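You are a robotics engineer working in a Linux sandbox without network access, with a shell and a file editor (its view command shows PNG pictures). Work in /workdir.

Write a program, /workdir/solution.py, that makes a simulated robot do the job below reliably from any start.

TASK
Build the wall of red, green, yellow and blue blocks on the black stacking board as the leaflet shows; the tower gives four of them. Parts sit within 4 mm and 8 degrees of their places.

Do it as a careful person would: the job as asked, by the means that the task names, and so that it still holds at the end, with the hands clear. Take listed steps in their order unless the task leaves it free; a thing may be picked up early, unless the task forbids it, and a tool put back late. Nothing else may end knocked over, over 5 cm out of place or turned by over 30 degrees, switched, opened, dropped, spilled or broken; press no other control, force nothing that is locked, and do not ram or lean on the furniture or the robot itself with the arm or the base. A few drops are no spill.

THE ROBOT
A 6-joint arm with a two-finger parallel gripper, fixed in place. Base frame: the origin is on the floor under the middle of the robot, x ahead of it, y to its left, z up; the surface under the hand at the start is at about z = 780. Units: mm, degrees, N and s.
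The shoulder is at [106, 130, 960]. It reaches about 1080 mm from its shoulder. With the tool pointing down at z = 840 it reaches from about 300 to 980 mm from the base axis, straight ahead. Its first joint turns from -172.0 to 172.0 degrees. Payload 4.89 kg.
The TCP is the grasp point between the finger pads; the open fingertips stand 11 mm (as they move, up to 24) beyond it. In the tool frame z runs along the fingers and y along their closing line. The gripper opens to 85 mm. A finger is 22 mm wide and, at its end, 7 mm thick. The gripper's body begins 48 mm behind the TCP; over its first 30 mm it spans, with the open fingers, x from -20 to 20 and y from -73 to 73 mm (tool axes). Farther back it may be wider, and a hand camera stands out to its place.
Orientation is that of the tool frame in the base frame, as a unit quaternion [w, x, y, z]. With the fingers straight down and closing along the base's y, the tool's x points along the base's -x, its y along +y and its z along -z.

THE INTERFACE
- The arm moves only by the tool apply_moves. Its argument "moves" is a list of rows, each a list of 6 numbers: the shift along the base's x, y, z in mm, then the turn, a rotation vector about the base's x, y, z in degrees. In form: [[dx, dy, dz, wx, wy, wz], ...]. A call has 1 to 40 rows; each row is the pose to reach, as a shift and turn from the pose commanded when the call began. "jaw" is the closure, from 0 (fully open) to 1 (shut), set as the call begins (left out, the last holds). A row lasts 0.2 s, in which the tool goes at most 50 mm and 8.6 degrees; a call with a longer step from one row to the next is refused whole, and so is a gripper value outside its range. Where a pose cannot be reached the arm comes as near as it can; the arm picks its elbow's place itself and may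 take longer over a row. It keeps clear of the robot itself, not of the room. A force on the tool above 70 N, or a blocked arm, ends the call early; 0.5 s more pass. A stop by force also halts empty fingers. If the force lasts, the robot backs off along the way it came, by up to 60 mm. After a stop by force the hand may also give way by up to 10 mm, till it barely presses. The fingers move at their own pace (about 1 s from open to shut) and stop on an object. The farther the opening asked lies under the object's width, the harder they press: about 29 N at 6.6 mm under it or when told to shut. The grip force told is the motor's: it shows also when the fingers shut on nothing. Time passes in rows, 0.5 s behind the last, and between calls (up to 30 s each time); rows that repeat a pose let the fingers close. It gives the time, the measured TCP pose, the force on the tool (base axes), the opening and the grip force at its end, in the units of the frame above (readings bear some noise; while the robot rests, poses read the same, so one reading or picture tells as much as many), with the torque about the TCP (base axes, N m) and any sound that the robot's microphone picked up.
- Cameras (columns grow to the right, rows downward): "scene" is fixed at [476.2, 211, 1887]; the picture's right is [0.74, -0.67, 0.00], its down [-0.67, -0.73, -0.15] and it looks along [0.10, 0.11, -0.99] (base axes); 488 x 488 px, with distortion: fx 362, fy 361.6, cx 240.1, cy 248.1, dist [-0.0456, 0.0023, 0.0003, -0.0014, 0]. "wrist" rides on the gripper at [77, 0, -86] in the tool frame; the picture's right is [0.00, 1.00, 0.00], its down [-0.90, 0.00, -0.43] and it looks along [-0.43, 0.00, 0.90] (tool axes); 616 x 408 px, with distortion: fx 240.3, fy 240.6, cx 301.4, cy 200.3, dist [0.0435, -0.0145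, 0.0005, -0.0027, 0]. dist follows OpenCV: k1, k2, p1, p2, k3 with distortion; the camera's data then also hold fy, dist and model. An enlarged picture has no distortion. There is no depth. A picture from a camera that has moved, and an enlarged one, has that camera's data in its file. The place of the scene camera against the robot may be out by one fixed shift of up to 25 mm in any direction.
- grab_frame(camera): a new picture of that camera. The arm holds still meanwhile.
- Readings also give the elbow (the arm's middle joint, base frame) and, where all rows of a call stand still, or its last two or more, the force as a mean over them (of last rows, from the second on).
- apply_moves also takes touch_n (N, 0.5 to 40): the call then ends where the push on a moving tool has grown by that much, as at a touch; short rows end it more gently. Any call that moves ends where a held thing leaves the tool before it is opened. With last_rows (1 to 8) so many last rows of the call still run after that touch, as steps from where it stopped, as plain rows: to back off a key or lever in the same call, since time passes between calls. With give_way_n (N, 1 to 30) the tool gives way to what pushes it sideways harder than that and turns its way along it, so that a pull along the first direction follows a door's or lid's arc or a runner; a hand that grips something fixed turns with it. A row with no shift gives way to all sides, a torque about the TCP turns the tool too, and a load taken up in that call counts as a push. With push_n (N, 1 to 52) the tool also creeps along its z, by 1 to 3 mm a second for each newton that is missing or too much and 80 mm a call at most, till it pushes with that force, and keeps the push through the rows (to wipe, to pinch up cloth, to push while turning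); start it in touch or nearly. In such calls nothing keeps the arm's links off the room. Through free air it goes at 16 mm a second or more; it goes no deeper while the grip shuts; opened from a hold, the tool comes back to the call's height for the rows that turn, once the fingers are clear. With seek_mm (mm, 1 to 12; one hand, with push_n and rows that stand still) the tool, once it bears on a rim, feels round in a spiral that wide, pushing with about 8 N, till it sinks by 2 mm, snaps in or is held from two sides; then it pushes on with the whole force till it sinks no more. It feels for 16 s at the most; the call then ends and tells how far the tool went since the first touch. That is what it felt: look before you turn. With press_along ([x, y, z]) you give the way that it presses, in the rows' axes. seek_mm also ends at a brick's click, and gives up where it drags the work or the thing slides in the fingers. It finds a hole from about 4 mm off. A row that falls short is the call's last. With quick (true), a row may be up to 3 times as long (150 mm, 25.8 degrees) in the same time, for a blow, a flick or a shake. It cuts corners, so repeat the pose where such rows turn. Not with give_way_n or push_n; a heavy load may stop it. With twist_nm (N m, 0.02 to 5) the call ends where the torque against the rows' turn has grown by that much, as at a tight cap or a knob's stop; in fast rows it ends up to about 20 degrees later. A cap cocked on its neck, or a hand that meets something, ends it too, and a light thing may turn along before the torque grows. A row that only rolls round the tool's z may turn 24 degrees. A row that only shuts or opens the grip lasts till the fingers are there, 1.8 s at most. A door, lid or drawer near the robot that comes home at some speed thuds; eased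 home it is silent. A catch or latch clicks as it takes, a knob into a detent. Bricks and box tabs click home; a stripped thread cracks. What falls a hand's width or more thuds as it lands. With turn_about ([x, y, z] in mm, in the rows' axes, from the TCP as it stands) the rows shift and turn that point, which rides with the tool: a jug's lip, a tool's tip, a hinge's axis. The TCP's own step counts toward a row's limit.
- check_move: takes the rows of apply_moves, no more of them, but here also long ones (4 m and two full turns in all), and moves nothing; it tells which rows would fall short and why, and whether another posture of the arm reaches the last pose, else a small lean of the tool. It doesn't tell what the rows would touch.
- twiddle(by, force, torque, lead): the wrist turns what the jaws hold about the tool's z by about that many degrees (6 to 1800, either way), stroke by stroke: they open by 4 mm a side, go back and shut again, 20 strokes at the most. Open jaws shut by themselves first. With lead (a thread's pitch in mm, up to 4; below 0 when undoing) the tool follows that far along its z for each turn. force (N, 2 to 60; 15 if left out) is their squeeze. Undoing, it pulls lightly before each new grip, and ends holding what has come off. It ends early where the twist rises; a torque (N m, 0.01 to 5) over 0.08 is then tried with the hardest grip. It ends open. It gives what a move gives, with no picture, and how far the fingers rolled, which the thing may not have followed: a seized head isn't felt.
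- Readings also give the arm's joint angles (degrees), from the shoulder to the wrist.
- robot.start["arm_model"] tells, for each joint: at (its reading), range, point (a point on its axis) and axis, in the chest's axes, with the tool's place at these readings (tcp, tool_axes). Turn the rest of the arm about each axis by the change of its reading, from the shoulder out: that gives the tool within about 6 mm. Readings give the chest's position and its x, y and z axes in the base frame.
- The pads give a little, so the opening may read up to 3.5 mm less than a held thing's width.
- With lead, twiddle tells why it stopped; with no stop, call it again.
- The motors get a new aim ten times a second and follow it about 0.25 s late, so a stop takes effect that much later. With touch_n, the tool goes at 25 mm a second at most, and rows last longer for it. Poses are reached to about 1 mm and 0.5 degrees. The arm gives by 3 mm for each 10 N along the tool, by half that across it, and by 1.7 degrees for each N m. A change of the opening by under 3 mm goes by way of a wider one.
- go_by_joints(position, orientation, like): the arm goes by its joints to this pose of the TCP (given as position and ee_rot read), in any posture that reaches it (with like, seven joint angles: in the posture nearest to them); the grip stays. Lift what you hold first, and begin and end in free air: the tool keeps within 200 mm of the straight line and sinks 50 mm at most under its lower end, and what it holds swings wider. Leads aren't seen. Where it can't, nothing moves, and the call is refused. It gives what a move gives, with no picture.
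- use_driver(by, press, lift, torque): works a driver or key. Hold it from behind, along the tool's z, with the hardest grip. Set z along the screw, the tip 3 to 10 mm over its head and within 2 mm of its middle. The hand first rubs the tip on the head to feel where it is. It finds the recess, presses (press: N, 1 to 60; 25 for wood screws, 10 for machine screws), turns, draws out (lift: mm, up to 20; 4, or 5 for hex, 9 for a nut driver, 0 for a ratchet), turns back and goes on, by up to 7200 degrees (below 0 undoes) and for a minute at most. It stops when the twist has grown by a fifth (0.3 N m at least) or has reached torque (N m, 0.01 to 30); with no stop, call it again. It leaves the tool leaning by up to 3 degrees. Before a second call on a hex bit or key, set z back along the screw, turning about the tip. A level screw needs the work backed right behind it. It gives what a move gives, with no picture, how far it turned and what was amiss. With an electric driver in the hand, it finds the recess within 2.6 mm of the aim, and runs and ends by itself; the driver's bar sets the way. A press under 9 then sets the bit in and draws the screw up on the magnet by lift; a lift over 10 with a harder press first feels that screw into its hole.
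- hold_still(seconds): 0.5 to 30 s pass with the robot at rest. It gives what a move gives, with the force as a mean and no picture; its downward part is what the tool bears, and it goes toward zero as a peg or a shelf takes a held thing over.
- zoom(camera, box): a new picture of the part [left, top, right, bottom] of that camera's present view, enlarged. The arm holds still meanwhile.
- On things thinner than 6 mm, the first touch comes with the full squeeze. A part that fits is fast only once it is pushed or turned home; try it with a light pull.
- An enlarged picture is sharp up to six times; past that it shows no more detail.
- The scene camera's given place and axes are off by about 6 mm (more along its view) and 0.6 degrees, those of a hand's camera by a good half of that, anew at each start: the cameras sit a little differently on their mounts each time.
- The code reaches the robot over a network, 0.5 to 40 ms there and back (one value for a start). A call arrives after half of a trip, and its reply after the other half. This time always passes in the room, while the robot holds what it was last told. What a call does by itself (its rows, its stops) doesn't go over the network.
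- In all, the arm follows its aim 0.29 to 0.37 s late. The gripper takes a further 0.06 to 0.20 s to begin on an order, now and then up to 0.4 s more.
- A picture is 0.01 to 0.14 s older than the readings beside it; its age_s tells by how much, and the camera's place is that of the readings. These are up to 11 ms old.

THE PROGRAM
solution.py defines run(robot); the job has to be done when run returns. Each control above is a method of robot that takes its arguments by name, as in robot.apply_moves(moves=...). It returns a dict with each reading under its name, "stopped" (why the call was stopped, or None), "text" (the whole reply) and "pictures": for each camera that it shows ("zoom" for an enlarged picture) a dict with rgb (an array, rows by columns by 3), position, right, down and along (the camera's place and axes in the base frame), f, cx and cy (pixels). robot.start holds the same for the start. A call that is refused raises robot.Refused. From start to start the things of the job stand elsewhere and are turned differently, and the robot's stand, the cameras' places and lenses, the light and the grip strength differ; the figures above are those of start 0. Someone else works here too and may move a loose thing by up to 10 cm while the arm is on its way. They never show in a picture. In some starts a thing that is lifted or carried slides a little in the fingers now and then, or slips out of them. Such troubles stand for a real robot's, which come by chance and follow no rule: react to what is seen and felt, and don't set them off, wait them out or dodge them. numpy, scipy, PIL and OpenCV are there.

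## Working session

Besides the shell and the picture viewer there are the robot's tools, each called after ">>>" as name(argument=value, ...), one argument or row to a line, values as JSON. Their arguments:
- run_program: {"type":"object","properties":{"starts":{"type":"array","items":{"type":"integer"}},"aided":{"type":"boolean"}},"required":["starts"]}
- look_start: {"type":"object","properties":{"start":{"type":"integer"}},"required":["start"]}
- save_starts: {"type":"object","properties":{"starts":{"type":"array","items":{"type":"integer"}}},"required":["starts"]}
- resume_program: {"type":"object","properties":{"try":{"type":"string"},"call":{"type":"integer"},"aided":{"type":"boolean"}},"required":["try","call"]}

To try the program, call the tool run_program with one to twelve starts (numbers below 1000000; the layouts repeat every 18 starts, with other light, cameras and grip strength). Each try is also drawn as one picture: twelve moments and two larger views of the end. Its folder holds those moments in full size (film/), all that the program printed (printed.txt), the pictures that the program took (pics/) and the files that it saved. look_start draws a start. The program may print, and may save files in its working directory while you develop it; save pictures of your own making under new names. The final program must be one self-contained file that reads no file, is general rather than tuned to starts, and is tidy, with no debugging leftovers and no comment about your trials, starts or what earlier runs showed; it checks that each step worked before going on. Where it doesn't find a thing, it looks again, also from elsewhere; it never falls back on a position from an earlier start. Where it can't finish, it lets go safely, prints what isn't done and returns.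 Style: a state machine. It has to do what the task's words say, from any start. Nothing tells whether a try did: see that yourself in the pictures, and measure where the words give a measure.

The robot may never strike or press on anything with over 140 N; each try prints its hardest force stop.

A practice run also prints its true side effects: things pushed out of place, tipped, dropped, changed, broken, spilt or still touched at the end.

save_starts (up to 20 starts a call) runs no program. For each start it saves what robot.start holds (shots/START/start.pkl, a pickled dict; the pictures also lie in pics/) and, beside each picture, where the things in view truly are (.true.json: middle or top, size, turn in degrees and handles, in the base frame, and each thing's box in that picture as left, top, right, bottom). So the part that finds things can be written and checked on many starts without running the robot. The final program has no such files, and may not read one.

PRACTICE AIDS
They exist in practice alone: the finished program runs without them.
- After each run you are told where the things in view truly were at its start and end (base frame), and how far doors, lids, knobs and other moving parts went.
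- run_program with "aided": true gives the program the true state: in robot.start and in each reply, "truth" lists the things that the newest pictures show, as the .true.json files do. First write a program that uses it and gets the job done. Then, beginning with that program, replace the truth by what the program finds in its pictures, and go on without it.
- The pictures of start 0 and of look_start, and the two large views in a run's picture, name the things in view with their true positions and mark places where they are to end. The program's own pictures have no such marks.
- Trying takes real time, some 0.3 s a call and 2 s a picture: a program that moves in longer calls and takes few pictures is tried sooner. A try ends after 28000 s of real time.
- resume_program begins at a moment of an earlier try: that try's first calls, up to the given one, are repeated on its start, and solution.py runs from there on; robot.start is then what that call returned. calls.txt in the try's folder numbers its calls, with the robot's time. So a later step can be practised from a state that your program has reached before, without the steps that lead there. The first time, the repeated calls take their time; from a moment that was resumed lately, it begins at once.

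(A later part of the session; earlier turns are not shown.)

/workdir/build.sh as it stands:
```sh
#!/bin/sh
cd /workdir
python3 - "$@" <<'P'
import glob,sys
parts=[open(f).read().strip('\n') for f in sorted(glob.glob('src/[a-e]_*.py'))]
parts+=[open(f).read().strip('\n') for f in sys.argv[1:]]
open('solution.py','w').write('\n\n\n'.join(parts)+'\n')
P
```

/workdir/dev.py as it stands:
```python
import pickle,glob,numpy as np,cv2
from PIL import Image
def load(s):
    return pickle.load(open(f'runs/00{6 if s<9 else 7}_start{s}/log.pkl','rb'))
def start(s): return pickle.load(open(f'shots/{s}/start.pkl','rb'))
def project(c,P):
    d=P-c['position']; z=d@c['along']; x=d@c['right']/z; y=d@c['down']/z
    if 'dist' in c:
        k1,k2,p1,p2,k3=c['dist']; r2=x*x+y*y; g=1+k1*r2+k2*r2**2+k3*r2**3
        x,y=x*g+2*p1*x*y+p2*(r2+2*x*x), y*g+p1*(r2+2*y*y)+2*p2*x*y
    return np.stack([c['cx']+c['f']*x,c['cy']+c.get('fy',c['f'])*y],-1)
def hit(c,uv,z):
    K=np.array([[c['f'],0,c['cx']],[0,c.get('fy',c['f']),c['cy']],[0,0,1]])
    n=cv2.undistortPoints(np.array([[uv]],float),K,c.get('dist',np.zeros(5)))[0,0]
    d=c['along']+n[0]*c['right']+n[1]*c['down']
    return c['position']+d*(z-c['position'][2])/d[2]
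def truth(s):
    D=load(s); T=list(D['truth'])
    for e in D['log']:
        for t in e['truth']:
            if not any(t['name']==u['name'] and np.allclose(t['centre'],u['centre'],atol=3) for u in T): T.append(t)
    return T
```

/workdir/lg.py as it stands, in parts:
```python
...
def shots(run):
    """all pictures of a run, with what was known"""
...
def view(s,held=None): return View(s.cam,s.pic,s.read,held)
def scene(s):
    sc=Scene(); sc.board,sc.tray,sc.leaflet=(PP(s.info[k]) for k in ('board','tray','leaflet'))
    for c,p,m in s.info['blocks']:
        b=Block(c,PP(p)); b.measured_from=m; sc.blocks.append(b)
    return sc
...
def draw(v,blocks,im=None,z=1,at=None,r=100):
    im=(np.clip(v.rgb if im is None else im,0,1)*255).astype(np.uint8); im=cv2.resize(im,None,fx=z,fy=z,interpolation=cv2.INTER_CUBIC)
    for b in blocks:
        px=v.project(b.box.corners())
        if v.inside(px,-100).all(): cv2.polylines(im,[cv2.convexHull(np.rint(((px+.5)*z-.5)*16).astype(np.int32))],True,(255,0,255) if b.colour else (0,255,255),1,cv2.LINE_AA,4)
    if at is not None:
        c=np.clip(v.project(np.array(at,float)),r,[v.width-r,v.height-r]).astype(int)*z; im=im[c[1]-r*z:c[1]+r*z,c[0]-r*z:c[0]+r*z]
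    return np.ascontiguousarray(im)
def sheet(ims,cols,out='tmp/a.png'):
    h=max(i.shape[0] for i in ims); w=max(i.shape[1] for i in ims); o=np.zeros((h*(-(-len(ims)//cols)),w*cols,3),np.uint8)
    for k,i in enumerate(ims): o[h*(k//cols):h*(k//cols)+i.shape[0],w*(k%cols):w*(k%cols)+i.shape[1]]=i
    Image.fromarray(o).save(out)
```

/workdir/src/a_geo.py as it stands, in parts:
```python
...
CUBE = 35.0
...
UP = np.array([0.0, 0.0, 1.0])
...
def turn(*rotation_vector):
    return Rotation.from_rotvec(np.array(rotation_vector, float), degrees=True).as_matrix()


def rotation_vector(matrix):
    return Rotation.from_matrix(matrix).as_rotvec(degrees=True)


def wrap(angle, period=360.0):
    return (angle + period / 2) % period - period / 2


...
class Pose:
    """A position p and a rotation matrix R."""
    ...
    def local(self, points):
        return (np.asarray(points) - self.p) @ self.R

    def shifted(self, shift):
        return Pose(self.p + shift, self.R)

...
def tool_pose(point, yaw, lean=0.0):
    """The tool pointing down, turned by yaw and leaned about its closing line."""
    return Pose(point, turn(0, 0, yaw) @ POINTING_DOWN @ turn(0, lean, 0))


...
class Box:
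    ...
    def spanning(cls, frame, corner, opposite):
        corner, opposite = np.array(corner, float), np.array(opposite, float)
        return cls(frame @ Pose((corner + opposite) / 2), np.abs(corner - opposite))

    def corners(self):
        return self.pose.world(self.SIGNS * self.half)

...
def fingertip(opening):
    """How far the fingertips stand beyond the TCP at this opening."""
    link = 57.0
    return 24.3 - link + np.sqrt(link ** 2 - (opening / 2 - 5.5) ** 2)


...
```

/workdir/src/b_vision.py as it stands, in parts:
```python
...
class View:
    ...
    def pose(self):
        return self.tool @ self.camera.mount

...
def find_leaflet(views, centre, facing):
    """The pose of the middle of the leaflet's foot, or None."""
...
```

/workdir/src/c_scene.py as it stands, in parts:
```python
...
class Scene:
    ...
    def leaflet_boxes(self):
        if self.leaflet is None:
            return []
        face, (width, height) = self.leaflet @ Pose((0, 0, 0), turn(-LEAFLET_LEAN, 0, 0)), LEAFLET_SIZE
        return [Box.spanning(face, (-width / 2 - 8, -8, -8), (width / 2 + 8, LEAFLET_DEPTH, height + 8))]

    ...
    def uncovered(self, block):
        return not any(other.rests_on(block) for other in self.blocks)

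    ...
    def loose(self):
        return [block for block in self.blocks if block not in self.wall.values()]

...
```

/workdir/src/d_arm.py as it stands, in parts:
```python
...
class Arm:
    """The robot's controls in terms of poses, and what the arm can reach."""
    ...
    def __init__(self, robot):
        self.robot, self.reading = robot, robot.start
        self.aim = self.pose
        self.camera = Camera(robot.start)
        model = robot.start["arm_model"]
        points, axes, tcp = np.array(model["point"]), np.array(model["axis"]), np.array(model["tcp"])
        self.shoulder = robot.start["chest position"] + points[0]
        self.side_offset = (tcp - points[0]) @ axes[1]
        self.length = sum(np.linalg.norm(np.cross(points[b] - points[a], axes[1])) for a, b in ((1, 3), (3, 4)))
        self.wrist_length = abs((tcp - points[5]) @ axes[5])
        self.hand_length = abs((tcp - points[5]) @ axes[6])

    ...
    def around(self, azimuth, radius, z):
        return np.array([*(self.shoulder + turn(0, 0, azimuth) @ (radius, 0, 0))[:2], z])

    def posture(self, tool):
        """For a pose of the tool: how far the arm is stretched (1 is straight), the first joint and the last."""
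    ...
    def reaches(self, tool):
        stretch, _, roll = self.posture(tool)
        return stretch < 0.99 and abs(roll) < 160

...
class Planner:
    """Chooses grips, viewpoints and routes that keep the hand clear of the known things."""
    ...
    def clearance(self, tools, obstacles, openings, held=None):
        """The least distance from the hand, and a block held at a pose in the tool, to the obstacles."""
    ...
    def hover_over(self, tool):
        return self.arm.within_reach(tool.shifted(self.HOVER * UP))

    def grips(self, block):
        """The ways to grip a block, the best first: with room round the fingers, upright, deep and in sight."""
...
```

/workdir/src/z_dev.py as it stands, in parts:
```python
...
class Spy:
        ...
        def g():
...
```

```bash
cd /workdir && cat > t20.py <<'E'
from lg import *
run=sys.argv[1]; S=shots(run); start,log=pickle.load(open(f'runs/{run}/log.pkl','rb'))
class R: pass
r=R(); r.start=start; arm=Arm(r); arm.camera=S[0].cam
s=[s for s in S if s.state=='survey'][5]; sc=scene(s); pl=Planner(arm,sc)
print('leaflet',sc.leaflet.p,sc.leaflet.yaw,[t for t in start['truth'] if 'leaf' in t['name']])
for b in sc.blocks: print(b.colour,b.pose.p,'%.0f'%b.pose.yaw)
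b=max(sc.loose(),key=lambda b:b.pose.p[2]); print(sc.leaflet.local(b.pose.p),sc.uncovered(b),[(g.tool.p,g.cost) for g in pl.grips(b)][:3])
print([ (n,k['state'],r['stopped'],r['text'][:300]) for n,kw,r,k in log[-3:]])
E
python3 t20.py 011_start6; grep -A12 'RELEASE t=1[01]' runs/011_start6/trace.txt | head -30 | cut -c1-150
```

```text
leaflet [570.4 608.6 780. ] -44.31123174113186 []
red [423.8 817.7 867.5] 36
red [423.8 817.7 832.5] 36
None [423.8 817.7 797.5] 36
blue [213.9 536.6 797.5] 48
orange [645.2  37.6 802.5] 58
white [668.4  97.5 802.5] 72
blue [533.3 233.3 807.5] -132
red [499.6 195.8 807.5] -132
green [600.8 308.2 807.5] -132
yellow [567.  270.7 807.5] -132
yellow [516.4 214.6 842.5] -132
green [550.2 252.  842.5] -132
[-251.    47.2   87.5] True []
[('apply_moves', 'survey', None, 'time: 299.9\nposition: [77.4, 430.1, 1231.1]\nee_rot: [-0.001, -0.692, 0.722, 0.003]\ncontact_force: [-0.1, 1.2, -0.5]\nmean force: [-0.09, -0.15, -0.04]\nft_torque: [-0.01, 0.01, 0.0]\ngripper_width: 85.4\ngrip_force: 0.1\njoint angles: [69.3, -9.8, 0.0, 85.9, 76.1, 89.6, -18.3]\nelbow: [28.8, -65.4, 1378.7'), ('apply_moves', 'survey', None, 'time: 301.3\nposition: [111.8, 384.0, 1230.3]\nee_rot: [0.0, -0.634, 0.773, 0.001]\ncontact_force: [-0.4, 0.4, 0.6]\nft_torque: [0.03, -0.01, 0.0]\ngripper_width: 85.4\ngrip_force: 0.2\njoint angles: [62.0, -15.7, 0.0, 90.4, 74.8, 89.9, -16.7]\nelbow: [1.2, -97.9, 1368.8]\nout of reach, approached as far as '), ('apply_moves', 'survey', None, 'time: 302.4\nposition: [115.1, 383.2, 1229.3]\nee_rot: [-0.001, -0.631, 0.776, 0.001]\ncontact_force: [-1.0, -0.3, 0.0]\nft_torque: [-0.02, 0.04, -0.03]\ngripper_width: 85.4\ngrip_force: 0.0\njoint angles: [61.5, -15.8, 0.0, 90.7, 74.9, 89.9, -16.8]\nelbow: [-0.4, -97.8, 1368.3]\nout of reach, approached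 as ')]
```

View /workdir/tmp/a.png

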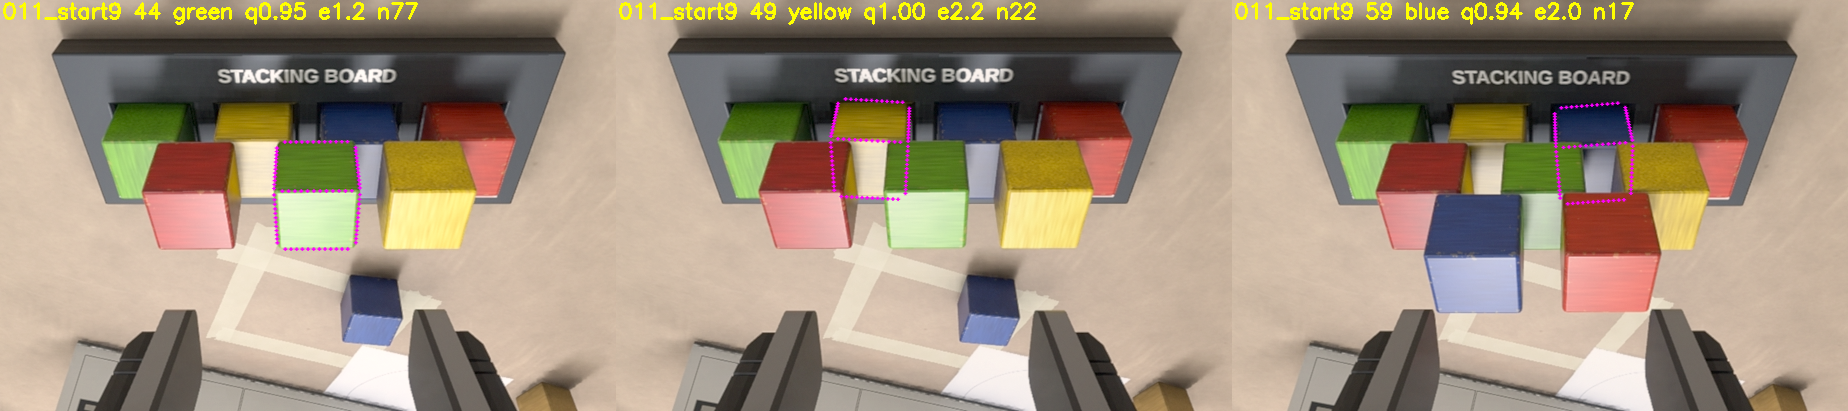

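```bash
cd /workdir && cat > t21.py <<'E'
from lg import *
from dev import truth
S=shots('011_start6'); ims=[]
A=[s for s in S if s.state=='approach'][:3]+[s for s in S if s.state=='survey'][2:5]
for s in A:
    v=view(s); sc=scene(S[-1]); a=draw(v,[])
    for b in sc.leaflet_boxes():
        c=b.corners()
        for i in range(8):
            for j in (1,2,4):
                if not i&j:
                    P=np.linspace(c[i],c[i|j],30); P=P[v.pose.local(P)[:,2]>30]
                    if len(P)>1: cv2.polylines(a,[v.project(P).astype(np.int32)],False,(255,0,255))
    ims.append(a)
sheet(ims,3)
for s in range(18):
    T={t['name']:t for t in truth(s)}; l=[t for n,t in T.items() if 'leaf' in n]; bar=[t for n,t in T.items() if 'bar' in n]
    tw=[t for t in truth(s) if 'wooden block' in t['name'] and t['centre'][2]>930][0]
    _,_,_,L=pickle.load(open(f'tmp/setup{s}.pkl','rb'))
    print(s,l and (l[0]['centre'],l[0]['yaw'],l[0]['size']),L and (L.p[:2],round(L.yaw),L.local(np.array(tw['centre']))[:2],round(wrap(tw['yaw']-L.yaw,90))))
E
python3 t21.py
```

```text
0 ([824.0, 652.0, 913.0], -45.0, [420.0, 193.0, 265.0]) (array([754., 586.]), -44, array([-275.2,  -69.7]), 24)
1 ([748.0, 571.0, 913.0], -45.0, [420.0, 193.0, 265.0]) (array([685., 508.]), -44, array([-260.9,    2.2]), -4)
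2 ([713.0, 677.0, 913.0], -45.0, [420.0, 193.0, 265.0]) (array([646., 604.]), -44, array([-234.5,  -48.6]), -29)
3 ([748.0, 713.0, 913.0], -45.0, [420.0, 193.0, 265.0]) (array([679., 652.]), -45, array([-263.8,  -47.4]), -27)
4 ([713.0, 606.0, 913.0], -45.0, [420.0, 193.0, 265.0]) (array([646., 535.]), -45, array([-277.2,   50.9]), -10)
5 ([642.0, 677.0, 913.0], -45.0, [420.0, 193.0, 265.0]) (array([577., 607.]), -45, array([-273.7,  -31.8]), 21)
6 ([642.0, 677.0, 913.0], -45.0, [420.0, 193.0, 265.0]) (array([571., 610.]), -45, array([-250.3,   42.4]), -9)
7 ([677.0, 642.0, 913.0], -45.0, [420.0, 193.0, 265.0]) (array([607., 574.]), -45, array([-277.2,   21.2]), -31)
8 ([697.0, 598.0, 913.0], -43.0, [420.0, 193.0, 265.0]) (array([634., 529.]), -41, array([-286.6,   81.1]), 9)
9 ([670.0, 782.0, 913.0], -47.0, [420.0, 193.0, 265.0]) (array([598., 718.]), -48, array([-191.2,  -78.4]), 4)
10 ([637.0, 746.0, 913.0], -45.0, [420.0, 193.0, 265.0]) (array([571., 676.]), -44, array([-207.3,  -69.7]), 19)
11 ([713.0, 606.0, 913.0], -45.0, [420.0, 193.0, 265.0]) (array([652., 535.]), -45, array([-288.5,  -29.7]), -31)
12 ([678.0, 713.0, 913.0], -45.0, [420.0, 193.0, 265.0]) (array([616., 649.]), -45, array([-207.2,  -53. ]), 0)
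13 ([774.0, 609.0, 913.0], -45.0, [420.0, 193.0, 265.0]) (array([706., 538.]), -44, array([-301. ,  -84.7]), -13)
14 ([741.0, 642.0, 913.0], -44.0, [420.0, 193.0, 265.0]) (array([682., 583.]), -44, array([-184.4,  -54.7]), 7)
15 ([784.0, 677.0, 913.0], -45.0, [420.0, 193.0, 265.0]) (array([709., 613.]), -45, array([-193. ,  -96.9]), 13)
16 ([783.0, 677.0, 913.0], -45.0, [420.0, 193.0, 265.0]) (array([718., 613.]), -44, array([-233.2,  -55.7]), 7)
17 ([768.0, 597.0, 913.0], -44.0, [420.0, 193.0, 265.0]) (array([703., 535.]), -44, array([-280.1,  -67.4]), -19)
```

View /workdir/tmp/a.png

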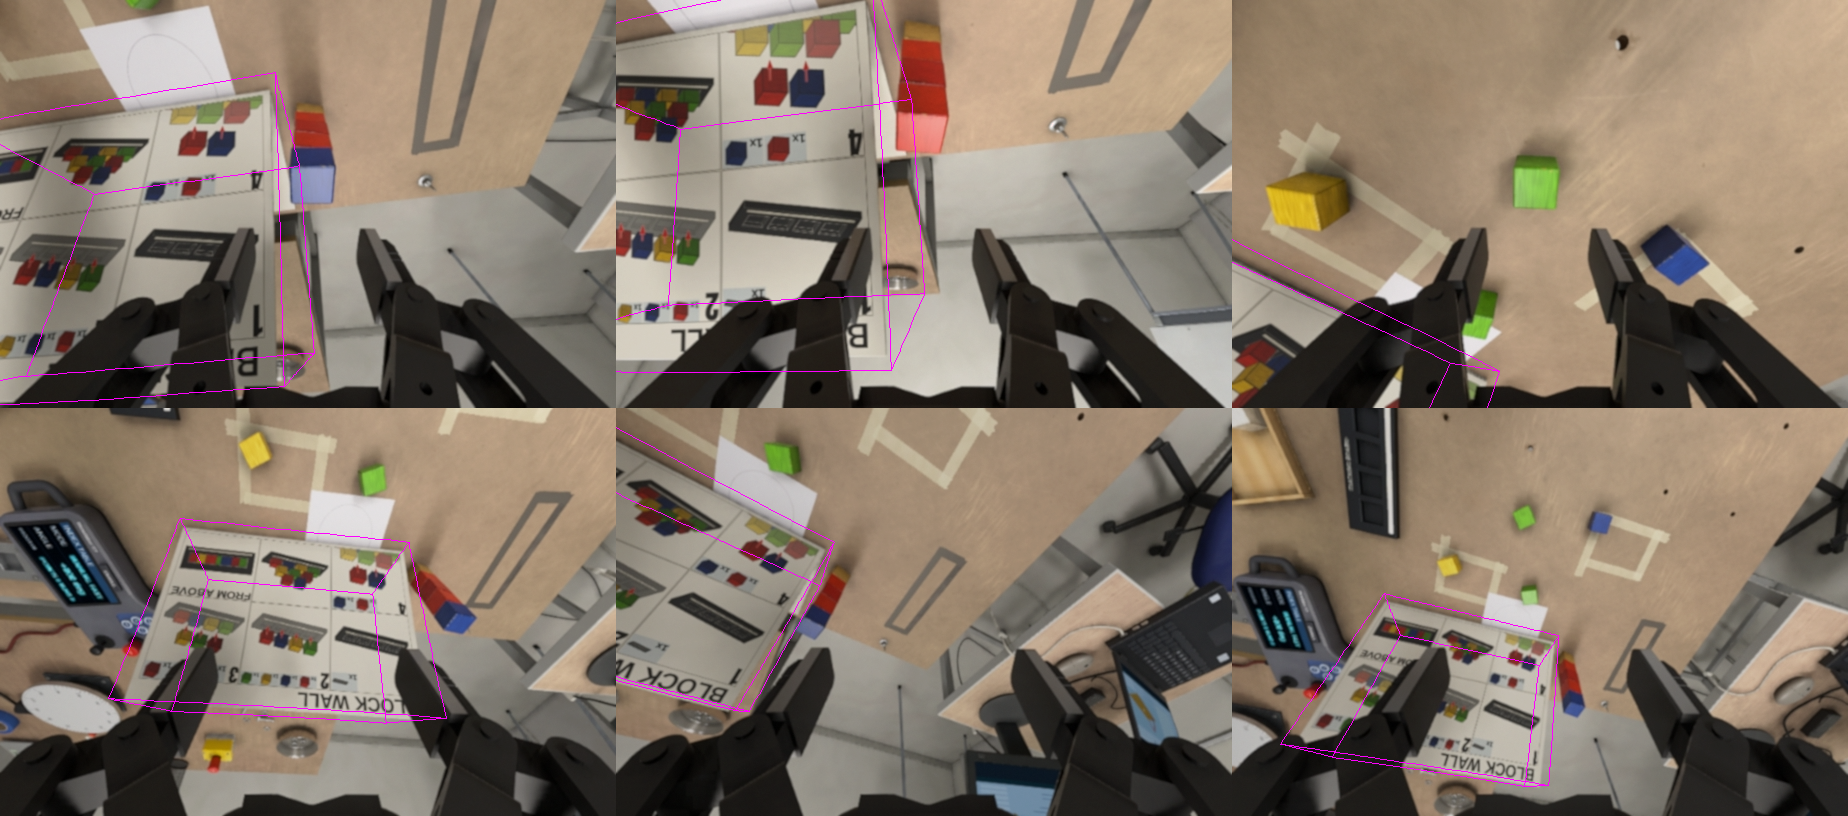

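```bash
cd /workdir && cat > t22.py <<'E'
from lg import *
run='011_start6'; S=shots(run); start,log=pickle.load(open(f'runs/{run}/log.pkl','rb'))
class R: pass
r=R(); r.start=start; arm=Arm(r); arm.camera=S[0].cam
sc=scene(S[-1]); V=[view(s) for s in S[:5]]
L=find_leaflet(V,sc.leaflet.p,sc.leaflet.yaw); print(sc.leaflet.p,sc.leaflet.yaw,L.p,L.yaw,L.local([642,677,913]))
face=L@Pose((0,0,0),turn(-27,0,0)); box=Box.spanning(face,(-210,0,0),(210,193,297))
for opening in (52.,44.):
  Planner.OPENING=opening; pl=Planner(arm,sc)
  for z,yaw0 in ((867.5,29),(832.5,32)):
    for yaw in yaw0+np.arange(-90,181,90):
        o=[]
        for lean in (20,10,0,-10,-20,-30,-38):
            oo=[]
            for depth in (23.5,16):
                tool=tool_pose([424.5,817.5,z+(CUBE-depth)/2],yaw,lean)
                overlap = (depth / 2 - 11 * np.sin(np.radians(abs(lean)))) / np.cos(np.radians(lean))
                tool = tool @ Pose((0, 0, overlap - fingertip(CUBE))); gate=tool.shifted(36*UP)
                oo.append('%3.0f'%pl.clearance((tool,tool.shifted(18*UP),gate,pl.hover_over(tool)),[box],(CUBE,opening)))
            o.append('%d:%s s%.3f%s'%(lean,'/'.join(oo),arm.posture(gate)[0],'' if arm.reaches(gate) else '!'))
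        print(opening,z,yaw,' '.join(o))
E
python3 t22.py
```

```text
[570.4 608.6 780. ] -44.31123174113186 [573.4 611.6 780. ] -44.31123174113186 [  3.4  94.7 133. ]
52.0 867.5 -61 20:-21/-20 s0.927 10:-13/-13 s0.961 0:  0/  0 s0.995! -10:  9/  9 s1.031! -20: 18/ 19 s1.067! -30: 19/ 22 s1.103! -38: 20/ 23 s1.131!
52.0 867.5 29 20:-12/-10 s1.094! 10:  5/  6 s1.044! 0:  5/  6 s0.995! -10:  5/  6 s0.948 -20:  5/  8 s0.904 -30:  6/ 10 s0.865 -38:  7/ 12 s0.838
52.0 867.5 119 20: 18/ 19 s1.067! 10:  9/  9 s1.031! 0:  0/  0 s0.995! -10:-13/-13 s0.961 -20:-21/-20 s0.927 -30:-26/-25 s0.896 -38:-30/-29 s0.873
52.0 867.5 209 20:  5/  8 s0.904 10:-10/-10 s0.948 0:-15/-15 s0.995! -10:-21/-22 s1.044! -20:-27/-27 s1.094! -30:-34/-32 s1.143! -38:-41/-42 s1.181!
52.0 832.5 -58 20:-26/-25 s0.923 10:-12/-12 s0.953 0:  2/  2 s0.985 -10: 12/ 13 s1.018! -20: 20/ 22 s1.052! -30: 21/ 23 s1.086! -38: 22/ 25 s1.113!
52.0 832.5 32 20:-25/-25 s1.087! 10: -8/ -7 s1.035! 0: -4/ -1 s0.985 -10:  0/  0 s0.937 -20:  1/  1 s0.892 -30:  1/  2 s0.852 -38:  2/  5 s0.826
52.0 832.5 122 20: 18/ 22 s1.052! 10: 12/ 13 s1.018! 0:  2/  2 s0.985 -10:-12/-12 s0.953 -20:-26/-25 s0.923 -30:-33/-32 s0.895 -38:-38/-37 s0.875
52.0 832.5 212 20: -2/ -2 s0.892 10: -7/ -6 s0.937 0:-10/-10 s0.985 -10:-16/-16 s1.035! -20:-25/-25 s1.087! -30:-35/-36 s1.138! -38:-40/-40 s1.178!
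44.0 867.5 -61 20:-21/-20 s0.927 10:-13/-13 s0.961 0:  0/  0 s0.995! -10:  9/  9 s1.031! -20: 18/ 19 s1.067! -30: 20/ 22 s1.103! -38: 21/ 23 s1.131!
44.0 867.5 29 20:-12/-10 s1.094! 10:  5/  7 s1.044! 0:  5/  8 s0.995! -10:  7/  9 s0.948 -20:  8/ 10 s0.904 -30:  9/ 11 s0.865 -38:  9/ 13 s0.838
44.0 867.5 119 20: 18/ 19 s1.067! 10:  9/  9 s1.031! 0:  0/  0 s0.995! -10:-13/-13 s0.961 -20:-21/-20 s0.927 -30:-26/-25 s0.896 -38:-30/-29 s0.873
44.0 867.5 209 20:  8/ 10 s0.904 10:-10/-10 s0.948 0:-15/-15 s0.995! -10:-21/-22 s1.044! -20:-27/-27 s1.094! -30:-34/-32 s1.143! -38:-41/-42 s1.181!
44.0 832.5 -58 20:-26/-25 s0.923 10:-11/-12 s0.953 0:  2/  2 s0.985 -10: 12/ 13 s1.018! -20: 21/ 22 s1.052! -30: 21/ 23 s1.086! -38: 22/ 25 s1.113!
44.0 832.5 32 20:-25/-25 s1.087! 10: -8/ -7 s1.035! 0: -4/ -1 s0.985 -10:  2/  4 s0.937 -20:  4/  5 s0.892 -30:  5/  5 s0.852 -38:  5/  7 s0.826
44.0 832.5 122 20: 18/ 22 s1.052! 10: 12/ 13 s1.018! 0:  2/  2 s0.985 -10:-11/-12 s0.953 -20:-26/-25 s0.923 -30:-33/-33 s0.895 -38:-38/-38 s0.875
44.0 832.5 212 20: -2/ -2 s0.892 10: -7/ -6 s0.937 0:-10/-10 s0.985 -10:-16/-16 s1.035! -20:-25/-25 s1.087! -30:-35/-36 s1.138! -38:-40/-40 s1.178!
```

```bash
cd /workdir && cat > src/y_probe.py <<'E'
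def run(robot):
    arm = Arm(robot)
    first = True
    for z in (810, 900, 1000, 1130, 1230):
        out = []
        for yaw, lean in ((0, 0), (90, 0), (-90, 0), (0, -20), (0, 20), (150, 0)):
            radii = list(range(560, 179, -10))
            poses = [tool_pose(arm.around(20, r, z), 20 + yaw, lean) for r in radii]
            rows = [[*(p.p - arm.aim.p), *rotation_vector(p.R @ arm.aim.R.T)] for p in poses]
            r = robot.check_move(moves=np.round(rows, 2).tolist())
            if first: print(r); first = False
            print(z, yaw, lean, r["text"][:150].replace("\n", " "))
E
./build.sh src/y_probe.py
```

```text
(no output)
```

>>> run_program(
  starts=[6],
  aided=true,
)

```text
start 6: the program ran to its end; ended at 1 s after 30 calls; force stops 0; side effects: none; picture: runs/012_start6/film.png
truly, at the start (base frame, mm): stacking board middle [551.0, 252.0, 789.0], turned -132.0 degrees; green wooden block middle [414.0, 606.0, 797.0], turned -112.0 degrees; yellow wooden block middle [729.0, 49.0, 802.0], turned -87.0 degrees; blue wooden block middle [424.0, 817.0, 937.0], turned 36.0 degrees; red wooden block middle [425.0, 817.0, 902.0], turned 31.0 degrees; red wooden block middle [424.0, 817.0, 867.0], turned 29.0 degrees; green wooden block middle [341.0, 454.0, 797.0], turned 84.0 degrees; yellow wooden block middle [531.0, 462.0, 797.0], turned 75.0 degrees; blue wooden block middle [214.0, 536.0, 797.0], turned -131.0 degrees; red wooden block middle [425.0, 818.0, 832.0], turned 32.0 degrees; white wooden block middle [668.0, 97.0, 802.0], turned 71.0 degrees; orange wooden block middle [645.0, 38.0, 802.0], turned 59.0 degrees; block tray middle [707.0, 96.0, 793.0], turned 66.0 degrees
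truly, at the end (base frame, mm): stacking board middle [551.0, 252.0, 789.0], turned -132.0 degrees; green wooden block middle [414.0, 606.0, 797.0], turned -112.0 degrees; yellow wooden block middle [729.0, 49.0, 802.0], turned -87.0 degrees; blue wooden block middle [424.0, 817.0, 937.0], turned 36.0 degrees; red wooden block middle [425.0, 817.0, 902.0], turned 31.0 degrees; red wooden block middle [424.0, 817.0, 867.0], turned 29.0 degrees; green wooden block middle [341.0, 454.0, 797.0], turned 84.0 degrees; yellow wooden block middle [531.0, 462.0, 797.0], turned 75.0 degrees; blue wooden block middle [214.0, 536.0, 797.0], turned -131.0 degrees; red wooden block middle [425.0, 818.0, 832.0], turned 32.0 degrees; white wooden block middle [668.0, 97.0, 802.0], turned 71.0 degrees; orange wooden block middle [645.0, 38.0, 802.0], turned 59.0 degrees; block tray middle [707.0, 96.0, 793.0], turned 66.0 degrees
, 25, 26, 27, 28, 29, 30, 31, 32, 33, 34, 35, 36, 37, 38, 39 (row 22: the arm would meet the robot's body; short by 6.
810 0 20 every row is in reach
810 150 0 would fall short: row 28, 29, 30, 31, 32, 33, 34, 35, 36, 37, 38, 39 (row 28: joint 6 at its end (1 is at the shoulder); short by 12.0 mm and 0.0 degr
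900 0 0 would fall short: row 39 (row 39: the arm would meet the robot's body; short by 13.0 mm and 0.0 degrees; no clear posture reaches the last pose from h
900 90 0 would fall short: row 38, 39 (row 38: the arm would meet the robot's body; short by 4.0 mm and 0.0 degrees; no clear posture reaches the last pose fro
900 -90 0 would fall short: row 38, 39 (row 38: the arm would meet the robot's body; short by 4.0 mm and 0.0 degrees; no clear posture reaches the last pose fro
900 0 -20 would fall short: row 28, 29, 30, 31, 32, 33, 34, 35, 36, 37, 38, 39 (row 28: the arm would meet the robot's body; short by 4.0 mm and 0.0 degrees; no
900 0 20 every row is in reach
900 150 0 would fall short: row 28, 29, 30, 31, 32, 33, 34, 35, 36, 37, 38, 39 (row 28: joint 6 at its end (1 is at the shoulder); short by 12.0 mm and 0.0 degr
1000 0 0 every row is in reach
1000 90 0 every row is in reach
1000 -90 0 every row is in reach
1000 0 -20 would fall short: row 36, 37, 38, 39 (row 36: the arm can't take that pose from this posture; short by 10.0 mm and 0.0 degrees; no clear posture reach
1000 0 20 every row is in reach
1000 150 0 would fall short: row 28, 29, 30, 31, 32, 33, 34, 35, 36, 37, 38, 39 (row 28: joint 6 at its end (1 is at the shoulder); short by 12.0 mm and 0.0 degr
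1130 0 0 every row is in reach
1130 90 0 every row is in reach
1130 -90 0 every row is in reach
1130 0 -20 would fall short: row 36, 37, 38, 39 (row 36: the arm can't take that pose from this posture; short by 7.0 mm and 0.0 degrees; no clear posture reache
1130 0 20 every row is in reach
1130 150 0 would fall short: row 28, 29, 30, 31, 32, 33, 34, 35, 36, 37, 38, 39 (row 28: joint 6 at its end (1 is at the shoulder); short by 12.0 mm and 0.0 degr
1230 0 0 every row is in reach
1230 90 0 every row is in reach
1230 -90 0 every row is in reach
1230 0 -20 would fall short: row 36, 37, 38, 39 (row 36: the arm can't take that pose from this posture; short by 7.0 mm and 0.0 degrees; no clear posture reache
1230 0 20 every row is in reach
1230 150 0 would fall short: row 28, 29, 30, 31, 32, 33, 34, 35, 36, 37, 38, 39 (row 28: joint 6 at its end (1 is at the shoulder); short by 12.0 mm and 0.0 degr
```

```bash
cd /workdir && rm src/y_probe.py && python3 - <<'E'
from lg import *
start,log=pickle.load(open('runs/011_start6/log.pkl','rb'))
for n,kw,r,k in log[-6:]:
    if n=='apply_moves': print(k['state'],len(kw['moves']),kw['moves'][0],kw['moves'][-1],r['position'],r['joint angles'],r['text'].split('elbow')[-1][:400].replace('\n',' | '))
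print(start['arm_model']['range'])
E
head -c 1500 runs/012_start6/printed.txt
```

```text
survey 11 [7.23, -3.053, 1.667, -0.257, -0.111, -0.738] [258.207, -109.023, 59.55, -9.917, -1.839, -26.284] [77.5, 430.1, 1231.0] [69.3, -9.8, 0.0, 85.9, 76.1, 89.6, -18.3] : [28.8, -65.4, 1378.7] | joints allow a turn about the tool's z of: [190.0, -150.0] | chest position: [-0.2, 0.0, 959.9] | chest axes: [[1.0, 0.0, 0.0], [0.0, 1.0, 0.0], [0.0, 0.0, 1.0]]
survey 1 [0.0, 0.0, 0.0, 0.0, 0.0, 0.0] [0.0, 0.0, 0.0, 0.0, 0.0, 0.0] [77.4, 430.1, 1231.1] [69.3, -9.8, 0.0, 85.9, 76.1, 89.6, -18.3] : [28.8, -65.4, 1378.7] | joints allow a turn about the tool's z of: [190.0, -150.0] | chest position: [-0.2, 0.0, 959.9] | chest axes: [[1.0, 0.0, 0.0], [0.0, 1.0, 0.0], [0.0, 0.0, 1.0]]
survey 20 [2.742, -3.614, -0.004, -0.001, -0.001, -0.729] [341.905, -450.673, -0.54, -0.198, -0.086, -90.939] [111.8, 384.0, 1230.3] [62.0, -15.7, 0.0, 90.4, 74.8, 89.9, -16.7] : [1.2, -97.9, 1368.8] | out of reach, approached as far as the arm can: row 4 (row 4: the arm would meet the robot's body; short by 8.0 mm and 1.0 degrees) | joints allow a turn about the tool's z of: [190.0, -150.0] | chest position: [-0.2, 0.0, 959.9] | chest axes: [[1.0, 0.0, 0.0], [0.0, 1.0, 0.0], [0.0, 0.0, 1.0]]
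survey 13 [6.138, -1.398, -1.973, -0.002, -0.001, -0.748] [311.966, -71.064, -100.3, -0.109, -0.041, -38.027] [115.1, 383.2, 1229.3] [61.5, -15.8, 0.0, 90.7, 74.9, 89.9, -16.8] : [-0.4, -97.8, 1368.3] | out of reach, approached as far as the arm can: row 2 (row 2: the arm would meet the robot's body; short by 22.0 mm and 2.0 degrees) | joints allow a turn about the tool's z of: [190.0, -150.0] | chest position: [-0.2, 0.0, 959.9] | chest axes: [[1.0, 0.0, 0.0], [0.0, 1.0, 0.0], [0.0, 0.0, 1.0]]
[[-170.0, 170.0], [-95.0, 112.0], [0.0, 0.0], [2.0, 164.0], [-66.0, 273.0], [-170.0, 170.0], [-175.0, 175.0]]
{'stopped': None, 'text': "would fall short: row 32, 33, 34, 35, 36, 37, 38, 39 (row 32: the arm would meet the robot's body; short by 11.0 mm and 0.0 degrees; no clear posture reaches the last pose from here; it does with the tool turned by [-14.0, -5.0, 0.0] degrees about the base axes)", 'would fall short': "row 32, 33, 34, 35, 36, 37, 38, 39 (row 32: the arm would meet the robot's body; short by 11.0 mm and 0.0 degrees; no clear posture reaches the last pose from here; it does with the tool turned by [-14.0, -5.0, 0.0] degrees about the base axes)", 'truth': [{'name': 'stacking board', 'centre': [551.0, 252.0, 789.0], 'size': [230.0, 90.0, 18.0], 'yaw': -132.0, 'tilt': 0, 'foot_top_z': [780.0, 798.0]}, {'name': 'green wooden block', 'centre': [414.0, 606.0, 797.0], 'size': [35.0, 35.0, 35.0], 'yaw': -112.0, 'tilt': 0, 'foot_top_z': [780.0, 815.0]}, {'name': 'yellow wooden block', 'centre': [729.0, 49.0, 802.0], 'size': [35.0, 35.0, 35.0], 'yaw': -87.0, 'tilt': 0, 'foot_top_z': [785.0, 820.0]}, {'name': 'blue wooden block', 'centre': [424.0, 817.0, 937.0], 'size': [35.0, 35.0, 35.0], 'yaw': 36.0, 'tilt': 0, 'foot_top_z': [920.0, 955.0]}, {'name': 'red wooden block', 'centre':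 [425.0, 817.0, 902.0], 'size': [35.0, 35.0, 35.0], 'yaw': 31.0, 'tilt': 0, 'foot_top_z': [885.0, 920.0]}, {'name': 'red wooden block', 'centre': [424.0, 817.0, 867.0], 'size': [35.0, 35.0, 35.0], 'yaw': 29.0, 'tilt': 0, 'foot_top_z': [850.0, 885.0]}, {'name': 'green wooden block', 'centre': [341.0, 45
```

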